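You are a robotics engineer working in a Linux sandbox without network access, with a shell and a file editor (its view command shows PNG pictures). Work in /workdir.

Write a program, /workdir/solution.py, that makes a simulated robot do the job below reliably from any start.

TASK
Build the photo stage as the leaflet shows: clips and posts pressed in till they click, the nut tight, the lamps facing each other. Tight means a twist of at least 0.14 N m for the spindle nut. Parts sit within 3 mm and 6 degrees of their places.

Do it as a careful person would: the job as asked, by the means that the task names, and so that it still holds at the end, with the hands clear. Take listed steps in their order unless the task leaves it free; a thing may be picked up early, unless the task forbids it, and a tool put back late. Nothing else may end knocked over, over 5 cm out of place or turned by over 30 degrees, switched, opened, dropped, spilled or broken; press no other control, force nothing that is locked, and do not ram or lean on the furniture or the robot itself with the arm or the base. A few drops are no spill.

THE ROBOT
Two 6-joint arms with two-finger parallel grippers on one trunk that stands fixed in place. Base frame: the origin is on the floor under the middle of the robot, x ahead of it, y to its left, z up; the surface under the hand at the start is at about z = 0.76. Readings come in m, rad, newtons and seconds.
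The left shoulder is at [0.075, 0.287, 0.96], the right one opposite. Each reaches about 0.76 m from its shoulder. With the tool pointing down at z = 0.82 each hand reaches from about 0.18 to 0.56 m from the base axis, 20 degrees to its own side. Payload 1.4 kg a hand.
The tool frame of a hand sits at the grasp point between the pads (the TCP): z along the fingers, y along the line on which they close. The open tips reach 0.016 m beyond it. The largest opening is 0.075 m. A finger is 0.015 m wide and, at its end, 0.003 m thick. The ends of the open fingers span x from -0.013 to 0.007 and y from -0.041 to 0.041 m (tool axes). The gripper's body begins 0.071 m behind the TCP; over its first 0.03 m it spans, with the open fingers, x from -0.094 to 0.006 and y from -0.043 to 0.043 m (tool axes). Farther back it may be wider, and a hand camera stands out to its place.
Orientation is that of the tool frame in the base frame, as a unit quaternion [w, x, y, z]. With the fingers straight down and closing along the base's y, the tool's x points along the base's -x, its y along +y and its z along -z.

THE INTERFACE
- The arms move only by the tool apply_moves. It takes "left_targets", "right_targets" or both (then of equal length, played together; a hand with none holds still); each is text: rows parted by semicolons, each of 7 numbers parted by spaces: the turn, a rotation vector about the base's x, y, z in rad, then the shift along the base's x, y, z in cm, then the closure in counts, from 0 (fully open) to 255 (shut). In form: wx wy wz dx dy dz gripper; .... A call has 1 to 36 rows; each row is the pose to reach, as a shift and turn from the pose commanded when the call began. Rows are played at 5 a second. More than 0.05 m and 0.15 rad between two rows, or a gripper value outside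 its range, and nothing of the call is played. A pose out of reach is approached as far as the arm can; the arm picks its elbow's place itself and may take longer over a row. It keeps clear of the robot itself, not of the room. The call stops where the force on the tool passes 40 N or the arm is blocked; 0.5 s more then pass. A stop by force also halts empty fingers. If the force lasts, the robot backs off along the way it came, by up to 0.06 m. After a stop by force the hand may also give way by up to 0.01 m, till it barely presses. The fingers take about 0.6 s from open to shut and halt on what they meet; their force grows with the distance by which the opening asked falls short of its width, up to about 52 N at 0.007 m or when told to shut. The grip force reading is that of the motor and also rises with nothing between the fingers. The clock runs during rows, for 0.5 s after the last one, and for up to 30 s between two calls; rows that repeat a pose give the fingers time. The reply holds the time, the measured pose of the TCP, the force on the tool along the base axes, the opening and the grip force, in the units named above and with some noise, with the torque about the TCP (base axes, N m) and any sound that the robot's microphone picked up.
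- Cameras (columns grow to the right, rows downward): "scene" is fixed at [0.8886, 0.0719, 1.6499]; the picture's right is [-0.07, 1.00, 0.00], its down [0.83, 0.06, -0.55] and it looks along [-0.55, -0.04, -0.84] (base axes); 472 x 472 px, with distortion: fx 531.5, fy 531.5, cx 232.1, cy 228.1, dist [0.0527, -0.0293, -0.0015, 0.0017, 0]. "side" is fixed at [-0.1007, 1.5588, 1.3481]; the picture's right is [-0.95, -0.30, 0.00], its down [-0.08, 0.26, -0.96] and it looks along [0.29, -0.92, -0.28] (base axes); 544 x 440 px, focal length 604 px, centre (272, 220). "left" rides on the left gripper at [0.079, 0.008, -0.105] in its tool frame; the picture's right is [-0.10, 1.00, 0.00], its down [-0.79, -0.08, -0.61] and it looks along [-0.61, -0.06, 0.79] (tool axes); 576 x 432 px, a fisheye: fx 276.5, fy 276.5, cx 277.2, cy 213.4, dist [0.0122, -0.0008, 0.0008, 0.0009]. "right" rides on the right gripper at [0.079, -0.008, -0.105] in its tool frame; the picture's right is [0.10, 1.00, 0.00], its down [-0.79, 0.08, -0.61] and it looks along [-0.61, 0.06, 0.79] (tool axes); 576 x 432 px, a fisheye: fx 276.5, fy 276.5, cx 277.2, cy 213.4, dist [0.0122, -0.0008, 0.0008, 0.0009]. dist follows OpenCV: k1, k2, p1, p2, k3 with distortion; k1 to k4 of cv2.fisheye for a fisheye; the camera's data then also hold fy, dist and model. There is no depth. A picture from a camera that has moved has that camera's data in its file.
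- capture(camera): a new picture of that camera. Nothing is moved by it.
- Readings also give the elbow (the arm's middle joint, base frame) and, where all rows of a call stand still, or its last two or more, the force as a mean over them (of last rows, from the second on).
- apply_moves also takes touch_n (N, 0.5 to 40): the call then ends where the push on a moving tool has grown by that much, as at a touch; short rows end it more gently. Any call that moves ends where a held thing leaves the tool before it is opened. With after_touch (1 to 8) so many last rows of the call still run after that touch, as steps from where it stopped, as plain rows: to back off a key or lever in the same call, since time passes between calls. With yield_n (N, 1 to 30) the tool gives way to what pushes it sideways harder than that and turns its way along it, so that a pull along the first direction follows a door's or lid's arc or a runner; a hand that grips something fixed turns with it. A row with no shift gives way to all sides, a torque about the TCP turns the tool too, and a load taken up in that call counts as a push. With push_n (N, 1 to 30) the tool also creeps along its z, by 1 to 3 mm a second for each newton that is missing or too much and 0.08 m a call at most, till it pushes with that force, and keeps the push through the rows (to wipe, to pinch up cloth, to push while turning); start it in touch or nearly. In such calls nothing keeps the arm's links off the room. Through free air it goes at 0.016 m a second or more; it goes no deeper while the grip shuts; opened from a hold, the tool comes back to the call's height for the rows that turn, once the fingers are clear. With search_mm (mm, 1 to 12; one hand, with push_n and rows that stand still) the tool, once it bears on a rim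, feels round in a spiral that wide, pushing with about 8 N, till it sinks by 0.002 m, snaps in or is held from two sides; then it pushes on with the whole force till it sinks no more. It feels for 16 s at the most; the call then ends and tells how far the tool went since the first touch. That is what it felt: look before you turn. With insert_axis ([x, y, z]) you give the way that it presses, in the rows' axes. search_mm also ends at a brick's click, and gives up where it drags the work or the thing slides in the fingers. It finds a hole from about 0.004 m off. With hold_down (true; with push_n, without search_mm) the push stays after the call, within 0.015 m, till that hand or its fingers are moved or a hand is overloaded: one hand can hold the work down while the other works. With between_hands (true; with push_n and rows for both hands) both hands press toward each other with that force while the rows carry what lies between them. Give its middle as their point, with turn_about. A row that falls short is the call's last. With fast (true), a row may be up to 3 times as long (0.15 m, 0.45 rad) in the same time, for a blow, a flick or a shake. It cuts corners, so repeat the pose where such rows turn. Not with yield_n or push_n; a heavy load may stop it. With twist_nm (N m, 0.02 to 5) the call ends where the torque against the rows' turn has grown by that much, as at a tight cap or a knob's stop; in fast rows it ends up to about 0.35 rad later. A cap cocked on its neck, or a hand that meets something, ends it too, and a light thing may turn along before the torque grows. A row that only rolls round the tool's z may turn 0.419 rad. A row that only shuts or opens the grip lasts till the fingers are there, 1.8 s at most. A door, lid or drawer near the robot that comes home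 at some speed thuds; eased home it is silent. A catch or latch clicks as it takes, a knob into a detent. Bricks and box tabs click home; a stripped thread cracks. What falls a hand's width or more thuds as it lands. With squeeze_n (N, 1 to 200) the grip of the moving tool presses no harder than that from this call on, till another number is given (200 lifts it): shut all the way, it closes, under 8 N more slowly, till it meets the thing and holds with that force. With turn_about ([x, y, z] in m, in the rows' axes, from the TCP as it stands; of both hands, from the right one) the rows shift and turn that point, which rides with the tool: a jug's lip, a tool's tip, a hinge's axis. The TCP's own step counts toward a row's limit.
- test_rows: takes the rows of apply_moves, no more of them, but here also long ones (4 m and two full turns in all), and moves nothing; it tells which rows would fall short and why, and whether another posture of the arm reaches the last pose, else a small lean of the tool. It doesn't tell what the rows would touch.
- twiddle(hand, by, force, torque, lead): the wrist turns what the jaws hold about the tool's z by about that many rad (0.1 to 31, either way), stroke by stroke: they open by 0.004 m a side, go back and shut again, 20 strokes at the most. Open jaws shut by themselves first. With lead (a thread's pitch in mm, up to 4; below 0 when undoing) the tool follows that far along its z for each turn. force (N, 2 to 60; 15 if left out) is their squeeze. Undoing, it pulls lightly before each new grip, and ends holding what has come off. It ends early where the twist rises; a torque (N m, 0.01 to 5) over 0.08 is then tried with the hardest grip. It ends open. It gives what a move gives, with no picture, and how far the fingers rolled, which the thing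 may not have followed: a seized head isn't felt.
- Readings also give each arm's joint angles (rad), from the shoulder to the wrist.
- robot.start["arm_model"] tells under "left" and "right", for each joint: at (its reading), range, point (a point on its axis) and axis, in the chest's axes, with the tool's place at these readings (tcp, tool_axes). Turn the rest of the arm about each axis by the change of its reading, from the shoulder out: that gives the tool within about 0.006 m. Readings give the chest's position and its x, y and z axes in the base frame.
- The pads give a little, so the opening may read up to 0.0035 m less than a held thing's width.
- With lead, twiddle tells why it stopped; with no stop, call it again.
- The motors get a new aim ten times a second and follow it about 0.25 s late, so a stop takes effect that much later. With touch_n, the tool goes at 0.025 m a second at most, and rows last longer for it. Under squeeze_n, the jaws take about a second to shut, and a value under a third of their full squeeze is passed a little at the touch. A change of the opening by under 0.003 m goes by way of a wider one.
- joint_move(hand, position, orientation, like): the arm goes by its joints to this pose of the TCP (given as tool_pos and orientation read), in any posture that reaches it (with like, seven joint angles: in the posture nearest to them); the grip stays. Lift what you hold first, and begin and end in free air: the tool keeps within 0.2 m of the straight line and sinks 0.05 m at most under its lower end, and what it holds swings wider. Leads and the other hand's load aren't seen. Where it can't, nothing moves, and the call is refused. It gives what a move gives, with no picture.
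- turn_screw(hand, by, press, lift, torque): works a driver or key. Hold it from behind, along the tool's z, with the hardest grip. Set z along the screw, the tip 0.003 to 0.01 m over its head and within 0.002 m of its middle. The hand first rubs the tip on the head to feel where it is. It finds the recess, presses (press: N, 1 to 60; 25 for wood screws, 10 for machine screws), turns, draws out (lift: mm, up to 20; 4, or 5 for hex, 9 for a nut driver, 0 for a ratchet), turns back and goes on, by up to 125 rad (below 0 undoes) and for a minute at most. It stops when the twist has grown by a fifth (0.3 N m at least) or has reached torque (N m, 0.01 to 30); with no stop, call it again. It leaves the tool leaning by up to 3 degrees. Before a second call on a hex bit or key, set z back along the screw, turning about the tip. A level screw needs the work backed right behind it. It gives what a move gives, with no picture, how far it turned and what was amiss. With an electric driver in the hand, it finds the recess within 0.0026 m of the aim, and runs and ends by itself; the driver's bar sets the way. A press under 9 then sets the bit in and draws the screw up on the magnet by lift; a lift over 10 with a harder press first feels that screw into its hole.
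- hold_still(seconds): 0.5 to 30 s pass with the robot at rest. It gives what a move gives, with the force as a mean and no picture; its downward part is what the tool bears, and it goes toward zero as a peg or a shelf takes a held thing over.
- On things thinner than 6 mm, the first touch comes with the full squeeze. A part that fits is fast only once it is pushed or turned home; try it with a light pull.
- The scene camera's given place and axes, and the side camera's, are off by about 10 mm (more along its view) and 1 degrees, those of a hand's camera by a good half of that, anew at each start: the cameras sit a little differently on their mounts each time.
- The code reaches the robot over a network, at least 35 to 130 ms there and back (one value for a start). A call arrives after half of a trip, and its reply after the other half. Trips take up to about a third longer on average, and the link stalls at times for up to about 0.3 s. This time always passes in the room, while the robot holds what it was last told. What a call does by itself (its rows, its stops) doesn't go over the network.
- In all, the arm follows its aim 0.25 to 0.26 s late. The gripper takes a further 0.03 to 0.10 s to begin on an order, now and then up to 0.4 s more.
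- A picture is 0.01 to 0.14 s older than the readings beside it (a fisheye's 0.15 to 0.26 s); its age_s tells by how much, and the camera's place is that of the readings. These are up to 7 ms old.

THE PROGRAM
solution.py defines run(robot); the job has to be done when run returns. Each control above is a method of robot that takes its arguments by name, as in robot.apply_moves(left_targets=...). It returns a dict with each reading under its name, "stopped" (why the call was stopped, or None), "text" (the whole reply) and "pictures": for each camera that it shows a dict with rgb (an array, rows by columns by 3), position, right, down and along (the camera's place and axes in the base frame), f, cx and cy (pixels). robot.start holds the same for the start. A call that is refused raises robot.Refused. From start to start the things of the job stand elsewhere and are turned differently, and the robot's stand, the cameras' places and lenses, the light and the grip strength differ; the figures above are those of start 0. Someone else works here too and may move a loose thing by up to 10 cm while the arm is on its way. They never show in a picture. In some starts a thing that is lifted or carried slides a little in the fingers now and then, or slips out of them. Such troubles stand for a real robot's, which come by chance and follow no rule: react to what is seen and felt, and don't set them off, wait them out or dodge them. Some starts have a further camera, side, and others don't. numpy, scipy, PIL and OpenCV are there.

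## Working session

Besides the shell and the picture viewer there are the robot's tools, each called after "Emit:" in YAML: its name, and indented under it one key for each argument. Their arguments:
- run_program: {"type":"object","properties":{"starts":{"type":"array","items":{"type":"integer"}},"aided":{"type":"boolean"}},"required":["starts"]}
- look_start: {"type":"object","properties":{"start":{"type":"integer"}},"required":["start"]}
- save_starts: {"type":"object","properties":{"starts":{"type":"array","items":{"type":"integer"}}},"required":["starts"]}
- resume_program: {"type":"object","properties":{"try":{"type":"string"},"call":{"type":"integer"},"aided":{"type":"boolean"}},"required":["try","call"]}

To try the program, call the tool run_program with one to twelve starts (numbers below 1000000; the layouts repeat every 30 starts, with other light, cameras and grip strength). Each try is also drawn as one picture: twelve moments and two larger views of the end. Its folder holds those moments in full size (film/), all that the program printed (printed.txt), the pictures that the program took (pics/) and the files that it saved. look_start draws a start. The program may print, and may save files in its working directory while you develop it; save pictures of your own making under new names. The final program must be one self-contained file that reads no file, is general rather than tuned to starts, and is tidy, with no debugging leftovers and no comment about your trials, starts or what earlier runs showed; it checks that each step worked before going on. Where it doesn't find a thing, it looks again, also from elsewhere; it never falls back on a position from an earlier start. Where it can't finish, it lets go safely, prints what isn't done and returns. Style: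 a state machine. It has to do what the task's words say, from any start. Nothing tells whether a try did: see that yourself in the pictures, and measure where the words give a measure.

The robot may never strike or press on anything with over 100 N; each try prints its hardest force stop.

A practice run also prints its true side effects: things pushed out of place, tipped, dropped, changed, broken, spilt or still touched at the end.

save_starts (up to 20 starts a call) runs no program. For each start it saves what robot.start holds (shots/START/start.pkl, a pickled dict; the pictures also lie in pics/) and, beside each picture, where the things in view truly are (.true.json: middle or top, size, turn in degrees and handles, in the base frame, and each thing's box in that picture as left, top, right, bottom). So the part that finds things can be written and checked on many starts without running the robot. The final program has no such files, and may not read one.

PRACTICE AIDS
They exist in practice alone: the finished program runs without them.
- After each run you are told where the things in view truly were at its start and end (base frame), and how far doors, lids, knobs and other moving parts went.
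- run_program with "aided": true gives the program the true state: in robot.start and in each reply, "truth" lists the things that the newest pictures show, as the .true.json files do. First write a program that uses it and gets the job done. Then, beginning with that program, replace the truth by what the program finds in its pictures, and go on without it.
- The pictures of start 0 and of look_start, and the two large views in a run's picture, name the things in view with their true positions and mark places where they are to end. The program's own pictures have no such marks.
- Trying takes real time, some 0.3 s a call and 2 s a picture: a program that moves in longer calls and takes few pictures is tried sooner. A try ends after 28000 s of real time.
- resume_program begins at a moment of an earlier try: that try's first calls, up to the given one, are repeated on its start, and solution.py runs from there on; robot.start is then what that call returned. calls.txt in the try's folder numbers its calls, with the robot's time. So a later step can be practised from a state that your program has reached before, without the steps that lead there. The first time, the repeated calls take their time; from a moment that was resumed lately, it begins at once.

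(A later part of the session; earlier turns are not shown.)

```bash
cd /workdir; cat src/find.py src/ground.py src/room.py src/seats.py
```

```text
# ---------------------------------------------------------------- finding things in pictures

def socket_spots(view):
    """Pixels of dark holes within bright, colourless rims, the clearest first."""
    grey = view.img.min(2)
    spots = []
    for size in (7, 13, 25):
        shut = cv2.morphologyEx(grey, cv2.MORPH_CLOSE, cv2.getStructuringElement(cv2.MORPH_ELLIPSE, (size, size)))
        opened = cv2.morphologyEx(shut, cv2.MORPH_OPEN, np.ones((2 * size + 5, 2 * size + 5), np.uint8))
        holes = ((shut - grey > 0.4 * shut) & (shut > 1.25 * opened + 12)).astype(np.uint8)
        n, labels, stats, centres = cv2.connectedComponentsWithStats(holes)
        for i in range(1, n):
            x, y, w, h, area = stats[i]
            if area < max(4, 0.5 * w * h) or max(w, h) > 2.2 * size or not view.inside(centres[i], 6):
                continue
            a = np.linspace(0, 2 * np.pi, 16, endpoint=False)
            ring = np.c_[np.cos(a) * (w + 1), np.sin(a) * (h + 1)] / 2
            cuts = view.sample(centres[i] + np.linspace(0.9, 3.2, 14)[:, None, None] * ring, grey)
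            rim, ground = cuts[:9].max(0), cuts[7:].min(0)
            clear = np.percentile((rim - np.maximum(ground, grey[labels == i].min())) / (rim + 10), 20)
            if clear > 0.15:
                spots.append((clear, centres[i]))
    kept = []
    for _, uv in sorted(spots, key=lambda spot: -spot[0]):
        if all(np.linalg.norm(uv - other) > 6 for other in kept):
            kept.append(uv)
    return np.array(kept[:14]).reshape(-1, 2)


def base_guesses(view, cam):
    """Poses of the base at which three or four of its sockets lie on spots, the best first."""
    uv = socket_spots(view)
    uv = uv[(view.bearing(uv) @ cam[2, :3]) < -0.2]
    at = view.on_level(uv, BASE_TOP, cam)[:, :2] @ [1, 1j]
    marks = np.array(POST_SOCKETS + CLIP_SOCKETS) @ [0.001, 0.001j]
    guesses = {}
    for i, j in itertools.permutations(range(len(at)), 2):
        for a, b in itertools.combinations(range(4), 2):
            turn = (at[j] - at[i]) / (marks[b] - marks[a])
            miss = np.abs(at[i] + turn * (marks[:, None] - marks[a]) - at)
            hit, nearest = miss.min(1) < 0.02, miss.argmin(1)
            if abs(np.log(abs(turn))) < 0.25 and hit.sum() >= 3:
                centre = at[i] - turn * marks[a]
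                T = pose(rz(np.angle(turn)), [centre.real, centre.imag, BASE_TOP])
                guesses[tuple(np.where(hit, nearest, -1))] = T
    ranked = []
    for pairs, T0 in guesses.items():
        pairs, T = np.array(pairs), T0
        P, goal = np.c_[marks.real, marks.imag, np.zeros(4)][pairs >= 0], uv[pairs[pairs >= 0]]
        prior = np.linalg.inv(spread(3, 20, 50, 20))
        for _ in range(5):
            now = view.project(apply(T, P), cam).ravel()
            J = np.array([view.project(apply(nudged(T, e), P), cam).ravel() - now for e in np.eye(6) * 1e-5]).T / 1e-5
            T = nudged(T, np.linalg.solve(J.T @ J + prior, J.T @ (goal.ravel() - now) - prior @ offset(T, T0)))
        cost = ((view.project(apply(T, P), cam) - goal) ** 2).sum() + offset(T, T0) @ prior @ offset(T, T0)
        ranked.append((cost - 10 * len(P), T))
    return [T for _, T in sorted(ranked, key=lambda guess: guess[0])[:4]]


# ---------------------------------------------------------------- searching the table in many pictures at once

CELL = 0.0025
WHOLE_TABLE = ((0.16, -0.66), (0.84, 0.72))
CAMERA_DOUBT = spread(0.3, 0.3, 1.0, 1.0)


def uncovered(view):
    """Where a hand's picture is not covered by its own gripper."""
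    uv = np.stack(np.meshgrid(np.arange(2, view.w, 4), np.arange(2, view.h, 4)), -1)
    rays = view.bearing(uv.reshape(-1, 2)) @ view.cam[:3, :3].T
    free = np.isinf(cast(view.hands, view.cam[:3, 3], rays)[0]).reshape(uv.shape[:2])
    free &= view.inside(uv) & (uv[..., 1] < 0.69 * view.h)
    return cv2.resize(cv2.erode(free.astype(np.float32), np.ones((5, 5))), (view.w, view.h))


def worth(view, points):
    """Pixels of points, and how much a picture tells of them: the more, the nearer and steeper it sees them."""
    uv, ray = view.project(points, view.cam), view.cam[:3, 3] - points
    far = np.linalg.norm(ray, axis=-1)
    return uv, view.sample(uv, view.free) * view.inside(uv) * np.clip(ray[..., 2] / far - 0.35, 0, 1) / (far / 0.3) ** 2


def floor_at(bodies, xy):
    """The height of what lies under some places."""
    eye = np.array([0.45, 0.0, 100.0])
    rays = unit(np.c_[xy.reshape(-1, 2), np.full(xy.size // 2, BOARD)] - eye)
    return np.maximum(eye[2] + cast(bodies, eye, rays)[0] * rays[:, 2], TABLE).reshape(xy.shape[:-1])


class Ground:
    """Pictures laid over a grid of places, at some height over the bodies that bear things."""

    def __init__(self, views, area, bodies=()):
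        self.views = views
        self.xy = np.stack(np.meshgrid(*(np.arange(a, b, CELL) for a, b in zip(*area)), indexing='ij'), -1)
        self.floor = floor_at(bodies, self.xy)

    def mean(self, z, read):
        total = weights = 0
        for view in self.views:
            uv, weight = worth(view, np.dstack([self.xy, self.floor + z]))
            total, weights = total + weight * read(view, uv), weights + weight
        return total / (weights + 0.03)

    def tinted(self, paint, z):
        return self.mean(z, lambda view, uv: view.sample(uv, tint(view, paint))).astype(np.float32)

    def edges(self, z):
        """The mean edge at each place, as a complex number of twice its direction."""
        def read(view, uv):
            grey = cv2.GaussianBlur(np.log(view.sample(uv).mean(2) + 15), (0, 0), 0.7)
            g = cv2.Sobel(grey, -1, 0, 1) / 8 + 1j * cv2.Sobel(grey, -1, 1, 0) / 8
            return g * g / (np.abs(g) * (np.abs(g) + 0.03) + 1e-9)
        return self.mean(z, read)

    @staticmethod
    def stencil(radius):
        k = np.arange(-int(radius / CELL) - 1, int(radius / CELL) + 2) * CELL
        return np.stack(np.meshgrid(k, k, indexing='ij'), -1)

    @staticmethod
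    def cover(field, inner, outer):
        kernel = inner / inner.sum() - outer / outer.sum()
        return cv2.filter2D(field, -1, kernel.astype(np.float32), borderType=cv2.BORDER_CONSTANT)

    def spots(self, paint, z, hole, radius):
        """How much each place is the middle of a patch of some colour."""
        r = np.linalg.norm(self.stencil(1.3 * radius + 0.01), axis=-1)
        outer = (r > 1.3 * radius) & (r < 1.3 * radius + 0.01) | (r < 0.7 * hole)
        return self.cover(self.tinted(paint, z), (r >= hole) & (r < 0.9 * radius), outer)[None], [0.0]

    def oblongs(self, z, half):
        """How much each place is, in each turn, the middle of an oblong of edges; its weakest sides count most."""
        field, at = self.edges(z), self.stencil(np.hypot(*half) + 0.004)
        yaws, scores = np.arange(0, np.pi, np.pi / 18), []
        for yaw in yaws:
            local = at @ rz(yaw)[:2, :2]
            along = (field * np.exp(-2j * yaw)).real.astype(np.float32)
            sides = []
            for k, s in itertools.product((0, 1), (-1, 1)):
                side = np.exp(-0.5 * ((local[..., k] - s * half[k]) / 0.002) ** 2) * (np.abs(local[..., 1 - k]) < half[1 - k])
                sides.append((1 - 2 * k) * cv2.filter2D(along, -1, (side / side.sum()).astype(np.float32)))
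            scores.append(np.tensordot([0.4, 0.3, 0.2, 0.1], np.sort(sides, axis=0), 1))
        r = np.linalg.norm(at, axis=-1) < min(half)
        return np.array(scores) * cv2.filter2D(self.tinted('grey', z), -1, r / r.sum()) ** 2, yaws

    def racks(self):
        """How much each place is, in each turn, the middle of the board, going by its wooden racks."""
        field, at = self.tinted('wood', 0.019), self.stencil(0.36)
        yaws, scores = np.arange(-np.pi, np.pi, np.pi / 60), []
        for yaw in yaws:
            depth = np.min([(np.abs(at @ rz(yaw)[:2, :2] - s.middle[:2]) - np.ptp(s.corners, axis=0)[:2] / 2).max(-1)
                            for s in KINDS['board'].solids[1:4]], axis=0)
            scores.append(self.cover(field, depth < 0, (depth > 0.006) & (depth < 0.02)))
        return np.array(scores), yaws

    def peaks(self, votes, count, apart, taken=()):
        """The best places and turns, away from each other and from the (point, radius) that are taken."""
        scores, yaws = votes
        best, found = scores.max(0) * (self.floor < BASE_TOP + 0.04), []
        for point, radius in taken:
            best[np.linalg.norm(self.xy - point[:2], axis=-1) < radius] = 0
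        while len(found) < count and best.max() > max(0.06, 0.4 * found[0][2] if found else 0):
            k = np.unravel_index(best.argmax(), best.shape)
            found.append((np.r_[self.xy[k], self.floor[k]], yaws[scores[:, k[0], k[1]].argmax()], best[k]))
            best[np.linalg.norm(self.xy - self.xy[k], axis=-1) < apart] = 0
        return found


class Guess:
    """A pose that a thing may have, fitted to one picture after another; an unusual pose bears a handicap."""

    def __init__(self, kind, T, cov, handicap=0.0):
        self.kind, self.T, self.cov, self.handicap, self.scores = kind, T, cov, handicap, []

    def test(self, view, others, learn=True):
        match = fit(view, view.cam, self.kind.solids, self.T, learn * self.cov + CAMERA_DOUBT, view.hands + others)
        self.scores.append(match.score)
        if learn and match.quality > 0.4:
            damp = np.linalg.inv(np.eye(6) + match.info @ CAMERA_DOUBT)
            self.cov = np.linalg.inv(np.linalg.inv(self.cov) + damp @ match.info)
            self.T = nudged(self.T, self.cov @ damp @ match.pull)

    @property
    def score(self):
        return np.mean(self.scores) - self.handicap


def best_views(views, point, others, count):
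    """Pictures that show a point well and from different sides."""
    ways = [unit(view.cam[:3, 3] - point) for view in views]
    worths = np.array([worth(view, point + 0.012 * np.r_[np.eye(3), -np.eye(3)])[1].mean() for view in views])
    for i, view in enumerate(views):
        hit = cast(others, view.cam[:3, 3], -ways[i][None])[0][0]
        worths[i] *= hit > np.linalg.norm(view.cam[:3, 3] - point) - 0.02
    chosen = []
    while len(chosen) < count and worths.max() > 0.02:
        k = worths.argmax()
        chosen.append(views[k])
        worths *= np.minimum(np.linalg.norm(np.array(ways) - ways[k], axis=1) / 0.5, 1)
    return chosen


def likeliest(guesses, views, others):
    """Sifts guesses picture by picture, and scores the last ones afresh."""
    for view in views:
        for guess in guesses:
            guess.test(view, others)
        guesses = sorted(guesses, key=lambda guess: -guess.score)[:max(3, len(guesses) // 2)]
    for guess in guesses[:4]:
        guess.scores = []
        for view in views:
            guess.test(view, others, False)
    return max(guesses[:4], key=lambda guess: guess.score)


# ---------------------------------------------------------------- keeping clear

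STAND = [box('black', (-90, 158), (-450, 450), (790, 860))] + [Disc('black', 48, 860, 1000, (60, y)) for y in (-300, 300)]
RAISE = np.array([0, -1.0, 0, 1.0, 0, 0])


@functools.lru_cache(None)
def hand_balls(hand, width):
    """Balls (x, y, z, radius) that fill a hand, in its tool frame; the width is in mm."""
    balls = []
    for z in (16, 12, 8, 3, -3, -10, -18, -27, -37, -48, -60, -70):
        back, thick = max(-6 - (16 - z) * 0.885, -80), np.interp(z, (-70, -44, -14, 16), (27, 21, 8.5, 2.8))
        for x in np.linspace(back, 6.3, int((6.3 - back) / (6 + (16 - z) / 11)) + 1):
            balls += [(x, s * (width / 2 + y), z, 0) for s in (-1, 1) for y in (0, thick)]
    balls += [(x, y, -80, 11) for x in np.linspace(-85, -3, 6) for y in np.linspace(-37, 37, 6)]
    balls += [(-44, 0, z, 33) for z in (-110, -138, -166)] + [(x, 0, -116, 10) for x in range(-5, 75, 15)]
    balls.append((86, 8 * SIDE[hand], -114, 22))
    return np.array(balls) / 1000


def moved(T, balls):
    return np.c_[apply(T, balls[:, :3]), balls[:, 3]]


def balls_gap(A, B):
    return (cdist(A[:, :3], B[:, :3]) - A[:, 3:] - B[:, 3]).min()


def arm_balls(hand, q):
    """Balls along the wrist and the forearm, then five along the upper arm."""
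    P, axes, _ = chain(hand, q)
    links = [[P[4] + 0.04 * axes[4], (P[3] + P[4]) / 2], np.linspace(P[3], P[2], 6)[:-1], np.linspace(P[2], P[1], 6)[:-1]]
    return np.c_[np.concatenate(links), np.full(12, 0.036)]


class Room:
    """What one hand has to keep clear of, as things stand now; "but" leaves things out."""

    def __init__(self, world, hand, but=(), other=True):
        self.world, self.hand = world, hand
        bodies = [(STAND, np.eye(4))]
        bodies += [(t.solids, world.pose(t)) for t in world.things if t.found and t.parent != hand and t not in but]
        self.solids = [(s, inv(T)) for solids, T in bodies for s in solids if s.thick]
        self.middles = np.array([apply(inv(T), s.middle) for s, T in self.solids])
        self.sizes = np.array([s.size for s, _ in self.solids])
        self.load = [np.pad(apply(t.T, t.kind.skin), ((0, 0), (0, 1))) for t in world.things
                     if t.found and t.parent == hand and t not in but]
        self.other = None
        if other:
            mate = world.arms[OTHER[hand]]
            self.other = self.balls(mate.hand, mate.q, world.tool(mate.hand), mate.width)

    def balls(self, hand, q, T, width, load=()):
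        return np.concatenate([moved(T, b) for b in [hand_balls(hand, round(width * 1000))] + list(load)]
                              + [arm_balls(hand, q)])

    def clearance(self, q, width, T=None, far=0.03):
        """The least gap between the hand with its load and anything else, up to far."""
        T = self.world.rough_tool(self.hand, q) if T is None else T
        balls = self.balls(self.hand, q, T, width, self.load)
        P, r = balls[:-5, :3], balls[:-5, 3]
        least = min(far, (P[:, 2] - r).min() - TABLE, balls_gap(balls[:-12], balls[-5:]))
        near = cdist(self.middles, P) - r - self.sizes[:, None] < least
        for i in np.flatnonzero(near.any(1)):
            solid, into = self.solids[i]
            least = min(least, (solid.depth(apply(into, P[near[i]])) - r[near[i]]).min())
        if self.other is not None and balls_gap(balls[::4], self.other[::4]) < 0.1:
            least = min(least, balls_gap(balls, self.other) - 0.003)
        return least

    def passable(self, a, b, width, margin):
        n = int(np.abs((b - a) * [0.6, 0.6, 0.5, 0.3, 0.25, 0.15]).sum() / 0.02) + 2
        order = sorted(range(1, n), key=lambda i: -(i & -i))
        return all(self.clearance(a + (b - a) * i / n, width) >= margin for i in order)

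    def route(self, a, b, width):
        """Corners of a free way between two sets of joint angles, or None."""
        margin = min(0.02, 0.8 * self.clearance(a, width), 0.8 * self.clearance(b, width))
        margin = margin if margin > 0 else 1.3 * margin - 0.001

        def free(p, q):
            return leeway(q) > -0.03 and self.clearance(q, width) >= margin and self.passable(p, q, width, margin)

        if free(a, b):
            return [a, b]
        trees = [[[q]] + [[q, q + i * RAISE] for i in (0.15, 0.35, 0.6) if free(q, q + i * RAISE)] for q in (a, b)]
        for first, last in sorted(itertools.product(*trees), key=lambda ends: ends[1][-1][3] + ends[0][-1][3]):
            if free(first[-1], last[-1]):
                return first + last[::-1]
        rng = np.random.default_rng(0)
        for i in range(500):
            tree, others = trees[i % 2], trees[1 - i % 2]
            branch = tree[rng.integers(len(tree))]
            q = branch[-1] + rng.choice([0.1, 0.2, 0.4]) * (rng.normal(0, 1, 6) + 0.4 * RAISE)
            if leeway(q) > 0.03 and free(branch[-1], q):
                tree.append(branch + [q])
                other = min(others, key=lambda way: np.abs(way[-1] - q)[:5].sum())
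                if free(q, other[-1]):
                    way = (tree[-1] + other[::-1])[::1 - 2 * (i % 2)]
                    for k in range(len(way) - 2, 0, -1):
                        if free(way[k - 1], way[k + 1]):
                            del way[k]
                    return way
        return None


def viewpoints(world, hand, target, near, far, rng, count, leans=(-0.5, 0.7), aside=0.2):
    """Joint angles and tool poses from which a hand's camera has a point in the free part of its picture."""
    out = np.arctan2(*(target - shoulder(hand))[1::-1])
    for _ in range(count):
        R = tool_pose((0, 0, 0), out + rng.uniform(-1.8, 1.8), rng.uniform(*leans))[:3, :3] @ rx(rng.uniform(-0.4, 0.4))
        ray = R @ unit([-rng.uniform(0.12, 0.36), rng.uniform(-aside, aside), 1])
        T = pose(R, target - ray * rng.uniform(near, far) - R @ MOUNTS[hand][:3, 3])
        q = world.joints_for(hand, T, False)
        if leeway(q) > 0.08:
            yield q, T


# ---------------------------------------------------------------- the job, as the leaflet shows it

class Step:
    """A part and its seat: the step whose part carries it (else the base), its pose there (mm, degrees),
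    how far it slides in, from how high over that it is lined up, how it is made fast, and what is to be seen beside it."""

    def __init__(self, title, name, host, point, yaw, entry, hover=14, fix=None, marks=()):
        self.title, self.name, self.host, self.fix, self.marks = title, name, host, fix, marks
        self.seat = self.turned = pose(rz(np.radians(yaw)), np.array(point) / 1000)
        self.entry, self.hover, self.rise = entry / 1000, hover / 1000, (entry + hover + 10) / 1000
        self.thing, self.done, self.troubles, self.moves = None, False, 0, 0

    @property
    def place(self):
        """The pose of the seated part; a round one counts as not turned."""
        return self.seat if KINDS[self.name].round else self.turned


def leaflet_steps():
    ring = Step('bearing ring', 'ring', None, SPINDLE + (0,), 0, 36.6)
    platter = Step('platter', 'platter', None, SPINDLE + (10,), 0, 26.6)
    nut = Step('spindle nut', 'nut', None, SPINDLE + (27,), 0, 9.6, fix='screw', marks=[platter])
    plinth = Step('plinth', 'plinth', None, SPINDLE + (15,), 0, 12, 24, marks=[platter])
    clips = [Step(side + ' clip', 'clip', None, at + (-11,), 90, 11, fix='click') for side, at in zip(HANDS, CLIP_SOCKETS)]
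    posts = [Step(side + ' post', 'post', None, at + (-13,), 0, 13, fix='click') for side, at in zip(HANDS, POST_SOCKETS)]
    lamps = [Step(side + ' lamp', 'lamp', post, (0, 0, 73.3), -90 * SIDE[side], 11.7, marks=[post])
             for side, post in zip(HANDS, posts)]
    filters = [Step(name + ' filter', name, lamp, (13.6, 0, 2.9), 0, 33.1, marks=[lamp])
               for name, lamp in zip(('orange', 'blue'), lamps)]
    backdrop = Step('backdrop', 'backdrop', None, (CLIP_SOCKETS[0][0], 0, 5.8), 90, 17.2, marks=clips)
    return [ring, platter, nut, plinth] + clips + posts + lamps + filters + [backdrop]
```

```bash
cd /workdir; cat src/plan.py src/body.py
```

```text
# ---------------------------------------------------------------- choosing grasps

SIDE_GAP = 0.007
LIFT = 0.045
Option = collections.namedtuple('Option', 'cost hand grasp pose')
Plan = collections.namedtuple('Plan', 'take way then')


class Grasp:
    """A pose of the tool on a part, the point between the pads, and the part's width there.
    A flat grasp reaches down to what the part lies on; a rough one only serves to shift it."""

    def __init__(self, T, point, width, cost=0.0, flat=False, rough=False):
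        self.T, self.point, self.width, self.cost, self.flat, self.rough = T, point, width, cost, flat, rough
        self.opening = min(OPENING, width + 2 * SIDE_GAP - 0.004 * rough)

    def turned(self, turn):
        return Grasp(turn @ self.T, apply(turn, self.point), self.width, self.cost, self.flat, self.rough)


def hand_gap(hand, T, width, P):
    """How far some points are from a hand at the pose T."""
    P = apply(inv(T), P)
    return min(s.depth(P).min() for s in finger_solids(round(width * 1000)))


def hand_points(hand, T, width):
    balls = hand_balls(hand, round(width * 1000))
    return apply(T, balls[balls[:, 3] == 0, :3])


@functools.lru_cache(None)
def grasps_of(name):
    kind, grasps = KINDS[name], []
    for hold in kind.holds:
        frame = {'x': rz(np.pi / 2), 'y': np.eye(3), 'z': rx(np.pi / 2)}[hold.axis]
        flips = (0, np.pi) if len(kind.turns) == 1 or hold.axis == 'z' else (0,)
        for lean, flip in itertools.product(np.radians(np.arange(-180, 180, 6) + 2), flips):
            R = frame @ rz(flip) @ ry(-lean) @ DOWN
            T = pose(R, hold.point - hold.depth * R[:, 2])
            if hold.floor is not None:
                if abs(lean) > 0.85:
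                    continue
                T[2, 3] += hold.floor - apply(T, [(-0.006, 0, 0.016), (0.0063, 0, 0.016)])[:, 2].min()
            P = hand_points('left', T, hold.width + 0.002)
            palm = finger_solids(0)[2].depth(apply(inv(T), kind.skin)).min()
            if palm > 0.01 and min(s.depth(P).min() for s in kind.solids if s.thick) > 0:
                grasps.append(Grasp(T, apply(T, hold.depth * UP), hold.width, hold.cost, hold.floor is not None))
    return grasps


def rough_grasps(kind, P):
    """Grasps from all sides on a part that lies at P, whichever way its faces look."""
    points, grasps = apply(P, kind.skin), []
    middle, low, top = apply(P, kind.middle), points[:, 2].min(), points[:, 2].max()
    for heading in np.radians(np.arange(0, 360, 8)):
        across = rz(heading)[:, 1]
        reach = (points - middle) @ across
        skew = np.arccos(np.abs(across @ P[:3, :3]).max())
        for lean, sunk in itertools.product(np.radians([-20, 0, 15, 27, 35, 39, 43, 47, 51]), (0.017, 0.011, 0.007)):
            point = np.r_[(middle + across * (reach.max() + reach.min()) / 2)[:2], max(top - sunk, low + 0.003) + 0.002]
            grasps.append(Grasp(inv(P) @ backed(tool_pose(point, heading, lean), 0.012), apply(inv(P), point),
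                                np.ptp(reach), 2 * skew + 60 * (0.017 - sunk), rough=True))
    return grasps


def pokes_of(kind):
    """Poses in which the fingertips press on a part's top: shut, or one on each side of a clip's slot."""
    pokes, top = [], kind.skin[:, 2].max() * UP
    frames = [(np.eye(3), 0.0)] if kind.round else [(np.eye(3), 0.011), (rz(np.pi / 2), 0.0)]
    for (frame, width), lean in itertools.product(frames, np.radians(np.arange(-16, 50, 6))):
        R = frame @ ry(-lean) @ DOWN
        tip = np.array([np.clip(-R[2, 0] / 0.17, -1, 1) * 0.006, 0, 0.016])
        pokes.append(Grasp(pose(R, top - R @ tip), top, width))
    return pokes


def hands_gap(giver, A, a, taker, B, b):
    """The gap between two hands with these poses and openings."""
    if balls_gap(*(moved(T, balls[balls[:, 3] > 0]) for T, balls in
                   ((A, hand_balls(giver, 0)), (B, hand_balls(taker, 0))))) < 0.006:
        return 0.0
    return min(hand_gap(giver, A, a, hand_points(taker, B, b)), hand_gap(taker, B, b, hand_points(giver, A, a)))


def backed(T, d):
    return T @ pose(None, -d * UP)


class Planner:
    """Finds how to bring a thing to a pose: straight, by way of the board, or from hand to hand.
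    A whim above zero shakes up the costs, so that other grasps get their turn."""

    def __init__(self, world, thing, board, whim=0):
        self.world, self.thing, self.board, self.kind = world, thing, board, thing.kind
        self.whim, self.chance = min(0.4 * whim, 1.0), np.random.default_rng(whim)
        self.rooms = {hand: Room(world, hand, but=[thing], other=False) for hand in HANDS}
        self.held = thing.parent in HANDS
        self.stances = {}

    def effort(self, hand, grasp, P, rise, slack):
        T = P @ grasp.T
        if T[2, 2] > 0.2:
            return np.inf
        least = leeway(self.world.joints_for(hand, T, False))
        if least >= slack:
            least = min(least, 0.03 + leeway(self.world.joints_for(hand, shifted(T, rise * UP), False)))
        return np.inf if least < slack else 4 * max(0, 0.25 - least) + (1 + T[2, 2])

    def squeeze(self, hand, grasp, P, rise, need):
        """A cost for how little room an open hand has on its way down to a grasp."""
        least = 0.008
        for h in (0.0025, 0.02, rise):
            T = shifted(P @ grasp.T, h * UP)
            gap_here = self.rooms[hand].clearance(self.world.joints_for(hand, T, False), grasp.opening, T, 0.008)
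            if gap_here < need:
                return np.inf
            least = min(least, gap_here + 0.004 * (grasp.flat and h < 0.01))
        return 100 * (0.008 - least)

    def best(self, hand, grasp, goals, rise, bound=np.inf, easy=False):
        """The cheapest of some (cost, pose) goals for one grasp, or None."""
        slack, need = (0.0, 0.0005) if easy else (0.03, 0.002)
        found = None
        efforts = [(cost + self.effort(hand, grasp, P, rise, slack), i) for i, (cost, P) in enumerate(goals)]
        for cost, i in sorted(efforts):
            if cost >= bound:
                break
            cost += self.squeeze(hand, grasp, goals[i][1], rise, need)
            if cost < bound:
                bound, found = cost, Option(cost, hand, grasp, goals[i][1])
        return found

    def options(self, goals, rise, grasps=None):
        """All grasps that serve at one of the goals, the cheapest first."""
        found = [self.best(hand, grasp, goals, rise) for hand in HANDS for grasp in grasps or grasps_of(self.thing.name)]
        found = [o._replace(cost=o.cost + o.grasp.cost + self.whim * self.chance.uniform(0, 2)) for o in found if o]
        return sorted(found, key=lambda o: o.cost)

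    def alike(self, P, cost=0.0):
        return [(cost, P @ turn) for turn in self.kind.turns]

    def straight(self, starts, goals, rise, suits=None):
        """The cheapest pair of a start and one of the goals with the same grasp, or None."""
        bound, found = np.inf, None
        for start in starts:
            if start.cost >= bound:
                continue
            some = goals if suits is None else [goal for goal in goals if suits(start, goal[1])]
            end = self.best(start.hand, start.grasp, some, rise, bound - start.cost, self.held)
            if end:
                bound, found = start.cost + end.cost, (start, end)
        return found

    def spots(self, count=5):
        """Free places on the board, within reach of both hands where that can be."""
        B, size = self.world.pose(self.board), self.kind.size
        room = self.rooms['left']
        places = apply(B, [(x, y, 0) for x in np.arange(-0.135, 0.14, 0.015) for y in np.arange(-0.29, 0.3, 0.015)])
        inside = (np.abs(apply(inv(B), places)[:, :2]) < np.array([0.155, 0.315]) - size).all(1)
        free = np.min([s.depth(apply(into, places + 0.005 * UP)) for s, into in room.solids
                       if s is not self.board.solids[0]], axis=0) - size
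        far = np.max([np.abs(np.linalg.norm((places - shoulder(h))[:, :2], axis=1) - 0.36) for h in HANDS], axis=0)
        costs = np.where(inside & (free > 0.008), 6 * far + 25 * np.maximum(0.04 - free, 0), np.inf)
        chosen = []
        for i in np.argsort(costs):
            if costs[i] < np.inf and len(chosen) < count and all(np.linalg.norm(places[i] - p) > 0.05 for p in chosen):
                chosen.append(places[i])
        return chosen

    def layings(self, rest):
        """Poses in which the thing could be put down in one way of lying."""
        upright = abs(rest[2, 2]) > 0.9
        yaws = np.arange(0, 2 * np.pi / (len(self.kind.turns) if upright else 1) - 0.01, np.pi / 9)
        return [pose(rz(yaw), spot) @ rest for spot in self.spots() for yaw in yaws]

    def stops(self, rest, ends):
        """Where the thing could be put down so that one of the ending grasps can take it from there."""
        goals = []
        for P in self.layings(rest):
            bound = np.inf
            for end in ends[:30]:
                again = self.best(end.hand, end.grasp, self.alike(P), LIFT, bound - end.cost)
                bound = end.cost + again.cost if again else bound
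            goals += self.alike(P, bound) if bound < np.inf else []
        return goals

    def handy(self, rest):
        """Places to put the thing down at where no end is in sight yet, with costs left to chance."""
        rng = np.random.default_rng(int(1e6 * abs(self.world.pose(self.thing)[0, 3])))
        return [goal for P in self.layings(rest) for goal in self.alike(P, rng.uniform(0, 2) - rest[2, 2])]

    def meeting(self, start, taker, grasp):
        """Where in the air the thing could be while both hands hold it."""
        giver, world = start.hand, self.world
        if giver not in self.stances:
            rng, self.stances[giver] = np.random.default_rng(0), []
            for _ in range(2500):
                T = tool_pose(rng.uniform((0.3, -0.1, 0.95), (0.48, 0.1, 1.1)),
                              -SIDE[giver] * rng.uniform(-0.6, 2.2), rng.uniform(-0.3, 1.9))
                T[:3, :3] = T[:3, :3] @ rz(rng.uniform(-1.8, 1.8))
                qs = [world.joints_for(giver, backed(T, d), False) for d in (0, 0.04)]
                if min(map(leeway, qs)) > 0.12:
                    self.stances[giver].append((min(map(leeway, qs)), qs[0], T))
        found, across = [], inv(start.grasp.T) @ grasp.T
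        for least, q, T in self.stances[giver]:
            other = world.joints_for(taker, T @ across, False)
            if leeway(other) > 0.1:
                least = min(least, leeway(other), leeway(world.joints_for(taker, backed(T @ across, 0.05), False)))
                found += [(min(least, 0.35) - 0.3 * T[2, 3], len(found), q, T, other)] if least > 0.1 else []
        for _, _, q, T, other in sorted(found, reverse=True)[:25]:
            room, P = self.rooms[giver], T @ inv(start.grasp.T)
            mine, theirs = room.balls(giver, q, T, 0.02), room.balls(taker, other, T @ across, 0.02)
            if (min(balls_gap(mine[-12:], theirs), balls_gap(theirs[-12:], mine)) > 0.02
                    and apply(P, self.kind.skin)[:, 2].min() > 0.92 and room.clearance(q, 0.02, T) > 0.025
                    and self.rooms[taker].clearance(other, 0.02, T @ across) > 0.025):
                return P
        return None

    def through_air(self, starts, ends):
        need = 0.002 if self.held else 0.004
        pairs = []
        for start, turn in itertools.product(starts, self.kind.turns[::2 if self.kind.round else 1]):
            for end in ends:
                along = start.grasp.T[:3, 2] @ turn[:3, :3] @ end.grasp.T[:3, 2]
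                if end.hand != start.hand and along < 0.35:
                    pairs.append((start.cost + end.cost + max(along, -0.4), len(pairs), start, end, turn))
        searches = 0
        for _, _, start, end, turn in sorted(pairs)[:6000]:
            a, b = start.grasp, end.grasp.turned(turn)
            if all(hands_gap(start.hand, backed(a.T, da), wa, end.hand, backed(b.T, db), wb) > need for da, wa, db, wb in
                   ((0, a.width, 0, b.opening), (0, a.opening, 0, b.width), (0, a.width, 0.012, b.opening),
                    (0.012, a.opening, 0, b.width))):
                P, searches = self.meeting(start, end.hand, b), searches + 1
                if P is not None:
                    return start, Option(end.cost, end.hand, b, P)
                if searches > 120:
                    break
        return None

    def starts(self, grasp=None):
        now = self.world.pose(self.thing)
        return [Option(0.0, self.thing.parent, grasp, now)] if self.held else self.options(self.alike(now), LIFT)

    def direct(self, starts, goal, step):
        """The grasp and the turn with which the thing goes straight to its seat; a nut needs room to turn on."""
        def spins(start, P):
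            return all(leeway(self.world.joints_for(start.hand, P @ pose(rz(-a)) @ start.grasp.T, False)) > 0.08
                       for a in (0.5, 1.0, 1.5))

        return self.straight([start for start in starts if not start.grasp.rough], self.alike(goal), step.rise,
                             spins if step.fix == 'screw' else None)

    def plan(self, goal, step, grasp=None):
        """The next grasp and what to do with it; grasp is the present one where the thing is held."""
        now, starts = self.world.pose(self.thing), self.starts(grasp)
        found = self.direct(starts, goal, step)
        if found:
            return Plan(found[0], 'seat', found[1])
        ends = self.options(self.alike(goal), step.rise)
        if not ends:
            raise Trouble('the place of the %s is out of reach' % step.title)
        rests = sorted(self.kind.rests, key=lambda rest: (rest[2, 2] < 0.9, -rest[2, :3] @ now[2, :3]))[:2]
        stops = functools.lru_cache(None)(lambda i: self.stops(rests[i], ends))
        for i in range(len(rests)):
            found = starts and self.straight(starts, stops(i), LIFT)
            if found:
                return Plan(found[0], 'board', found[1])
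        if rests and not self.held:
            starts = starts + self.options([(1.0, now)], LIFT, rough_grasps(self.kind, now))
        if rests and (not self.held or grasp.rough):
            lying = min((rest @ turn for rest in self.kind.rests for turn in self.kind.turns),
                        key=lambda rest: -rest[2, :3] @ now[2, :3])
            found = self.straight(starts[:20], self.stops(lying, ends) or self.handy(lying), LIFT)
            if found:
                return Plan(found[0], 'board', found[1])
        starts = [start for start in starts if not start.grasp.rough]
        found = self.through_air(starts, ends)
        if found:
            return Plan(found[0], 'air', found[1])
        found = self.straight(starts[:12], [goal for rest in self.kind.rests for goal in self.handy(rest)], LIFT)
        if found:
            return Plan(found[0], 'board', found[1])
        raise Trouble('no way to bring the %s to its place' % step.title)


# ---------------------------------------------------------------- moving and looking

class Lost(Trouble):
    """A part is not where it was thought to be."""


def park_pose(hand):
    return tool_pose([0.28, 0.47 * SIDE[hand], 1.05], 0.6 * SIDE[hand], 0.4)


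class Body:
    """The robot with what it knows: free moves, exact moves and pictures."""

    def __init__(self, robot):
        self.robot = robot
        self.arms = {hand: Arm(robot, hand) for hand in HANDS}
        for hand in HANDS:
            self.arms[hand].mate = self.arms[OTHER[hand]]
        self.world = World(self.arms)
        self.chance = np.random.default_rng(0)

    def load(self, hand):
        return next((t for t in self.world.things if t.found and t.parent == hand), None)

    def lost(self, thing, how):
        """Forgets a thing but for where it was last, and gives the trouble to raise."""
        self.world.put(thing, None, self.world.pose(thing), spread(30, 30, 50, 50))
        thing.found = False
        return Lost('the %s %s' % (thing.name, how))

    def check_hold(self, hand):
        if self.load(hand) and self.arms[hand].width < EMPTY:
            raise self.lost(self.load(hand), 'has left the %s hand' % hand)

    def joints_for(self, hand, T):
        q = self.world.joints_for(hand, T)
        if leeway(q) < -0.04:
            raise Trouble('out of reach of the %s hand' % hand)
        return q

    def travel(self, hand, q, width=None, but=(), polite=True):
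        """Goes to joint angles by a free way, opening to a width; politely, the other hand first makes room."""
        arm, grip = self.arms[hand], None if width is None else counts(width)
        width = max(arm.width, width or 0)
        if polite:
            self.make_room(hand, [q])
        for _ in range(3):
            way = Room(self.world, hand, but).route(arm.q, q, width)
            if way is None and polite:
                self.park(OTHER[hand])
                way = Room(self.world, hand, but).route(arm.q, q, width)
            if way is None:
                raise Trouble('no free way for the %s hand' % hand)
            goals = []
            for a, b in zip(way, way[1:]):
                n = int(np.abs((b - a) * [0.5, 0.5, 0.45, 0.25, 0.2, 0.2]).max() / 0.026) + 2
                goals += [a + (b - a) * (0.5 - 0.5 * np.cos(np.pi * (i + 1) / n)) for i in range(n)]
            done = arm.follow(goals, grip)
            self.world.age()
            self.check_hold(hand)
            if done and np.abs(arm.strain).max() < 0.02:
                return
            if done:
                arm.anchor()
            elif self.world.tool(hand)[2, 3] < 0.95:
                self.lift(hand, 0.03)
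        if np.abs(arm.q - q).max() > 0.06:
            raise Trouble('the %s hand was stopped on its way' % hand)

    def travel_to(self, hand, T, width=None, but=(), polite=True):
        self.travel(hand, self.joints_for(hand, T), width, but, polite)

    def park(self, hand):
        if gap(self.world.tool(hand), park_pose(hand))[0] > 0.05:
            self.travel_to(hand, park_pose(hand), polite=False)

    def make_room(self, hand, postures):
        """Parks the other hand if it is near any of these postures."""
        room = Room(self.world, hand)
        if any(balls_gap(room.balls(hand, q, self.world.rough_tool(hand, q), OPENING, room.load), room.other) < 0.04
               for q in postures):
            self.park(OTHER[hand])

    def glide(self, hand, T, step=0.012):
        """Moves a tool along a straight line."""
        start = self.world.tool(hand)
        far, turn = gap(start, T)
        n = int(max(far / step, turn / 0.06)) + 2
        done = self.arms[hand].follow([self.joints_for(hand, between(start, T, 0.5 - 0.5 * np.cos(np.pi * (i + 1) / n)))
                                       for i in range(n)])
        self.world.age()
        self.check_hold(hand)
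        return done

    def reach(self, hand, T, within=0.0018):
        """Glides to a pose, again if need be; gives the miss that is left."""
        for _ in range(4):
            self.glide(hand, T, 0.008)
            miss = np.linalg.norm(self.miss(hand, T, (0, 0, 0.008))[3:])
            if miss < within or np.abs(self.arms[hand].strain * STIFFNESS).max() > 2.0:
                break
        return miss

    def touch_down(self, hand, T):
        """Lowers a hand to T, where it or its load is to meet what lies under it."""
        for beyond in (0.002, 0.005):
            self.glide(hand, shifted(T, -beyond * UP), 0.006)
            if self.miss(hand, T, (0, 0, 0.012))[5] > -0.0008:
                break

    def lift(self, hand, height):
        """Raises a tool straight up, by less where the arm is too short."""
        T = self.world.tool(hand)
        for h in np.arange(height, 0.004, -0.005):
            if leeway(self.world.joints_for(hand, shifted(T, h * UP))) > -0.02:
                return self.glide(hand, shifted(T, h * UP), 0.009)
        return self.dip(hand, -height)

    def miss(self, hand, T, point):
        """The nudge that would take a tool to the pose T, about a point that rides with it."""
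        return offset(T @ pose(None, point), self.world.tool(hand) @ pose(None, point))

    def slopes(self, hand, point, q=None):
        q = (self.arms[hand].q if q is None else q) + self.world.errors[hand][OFFSETS]
        return jacobian(hand, q, apply(forward(hand, q), point))

    def foresee(self, hand, T, point):
        """The miss and the slopes that there will be once the shoulder has dipped a point to its height in T."""
        world, q = self.world, self.arms[hand].q.copy()
        start = inv(world.rough_tool(hand, q)) @ world.tool(hand) @ pose(None, point)
        for _ in range(3):
            e, J = offset(T @ pose(None, point), world.rough_tool(hand, q) @ start), self.slopes(hand, point, q)
            q[1] += e[5] / J[5, 1]
        return e, J

    def line_up(self, hand, T, point, within, turn_matters=True):
        """Sets the other joints so that a dip of the shoulder brings the tool to T; gives the miss that is left."""
        arm = self.arms[hand]
        weights = 1 / np.array([0.025, 0.025, 0.012 if turn_matters else 0.2, within, within, within])
        arm.ease()
        for attempt in range(10):
            e, J = self.foresee(hand, T, point)
            if np.linalg.norm(e * weights) < 1.1 + 0.08 * attempt or attempt == 9:
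                break
            choices = []
            for joints in itertools.product((0, 1), (1,), (0, 1), (0, 1), (0, 1), (0, 1)):
                k, dq = np.flatnonzero(joints), np.zeros(6)
                dq[k] = np.linalg.lstsq((J * weights[:, None])[:, k], e * weights, rcond=None)[0]
                cost = np.linalg.norm((J @ dq - e) * weights) + np.dot(joints, [0.7, 0, 1.0, 0.25, 0.15, 0.1])
                choices += [(cost, dq, np.array(joints, bool) & (np.arange(6) != 1))] if len(k) > 1 else []
            _, dq, joints = min(choices, key=lambda choice: choice[0])
            sinks = -(J[5] * joints) @ dq
            if sinks > 0.002 and -self.miss(hand, T, point)[5] - sinks < 0.009:
                arm.dip(sinks / J[5, 1], 0.01)
            arm.swing(arm.q + dq, joints)
            self.check_hold(hand)
        self.world.age()
        return np.linalg.norm(e[3:])

    def dip(self, hand, depth, point=(0, 0, 0)):
        """Lowers a point on the shoulder's arc (or raises it, for a depth below zero)."""
        lever = -self.slopes(hand, point)[5, 1]
        done = self.arms[hand].dip(depth / lever, 0.003 / lever)
        self.check_hold(hand)
        return done

    def push(self, hand, point, force, travel=0.0, wiggle=0.0, rows=5):
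        """Presses a point down with a force and along some way, while the wrist may wiggle it."""
        arm, J, T = self.arms[hand], self.slopes(hand, point), self.world.tool(hand)
        ends = [self.world.joints_for(hand, shifted(T, -d * UP)) for d in (0, max(travel, 0.001))]
        way = np.zeros(6) if ends[0] is None or ends[1] is None else (ends[1] - ends[0]) / max(travel, 0.001)
        ahead, back = arm.band(arm.q)
        goal = arm.q + np.where(way > 0, ahead, -back) * np.minimum(np.abs(way), 1) - J[5] * force / STIFFNESS
        aims = []
        for i in range(1, rows + 1):
            phase, fade = i * np.pi / 3, min(1, i / 2, (rows - i) / 3)
            shake = wiggle * fade * np.array([0, 0, 0, 0.02 * np.cos(phase), 0.016 * np.sin(phase), 0.016 * np.cos(phase / 2)])
            aims.append(arm.aim + (goal - arm.aim) * min(1, i / 3) + way * travel * min(1, i / (rows - 1)) + shake)
        done = arm.send(aims)
        self.check_hold(hand)
        return done

    def look(self, hand):
        """A picture from a hand at rest, with where its camera and both hands were."""
        arm = self.arms[hand]
        for _ in range(4):
            before = arm.q
            arm.rest(1)
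            if np.abs(arm.q - before).max() < 0.0025:
                break
        self.world.age()
        self.check_hold(hand)
        view = View(self.robot.capture(camera=hand)['pictures'][hand])
        view.hand = hand
        self.place(view)
        return view

    def place(self, view):
        view.cam, view.hands = self.world.camera(view.hand), self.world.bodies()[:2]
        view.free = uncovered(view)
```

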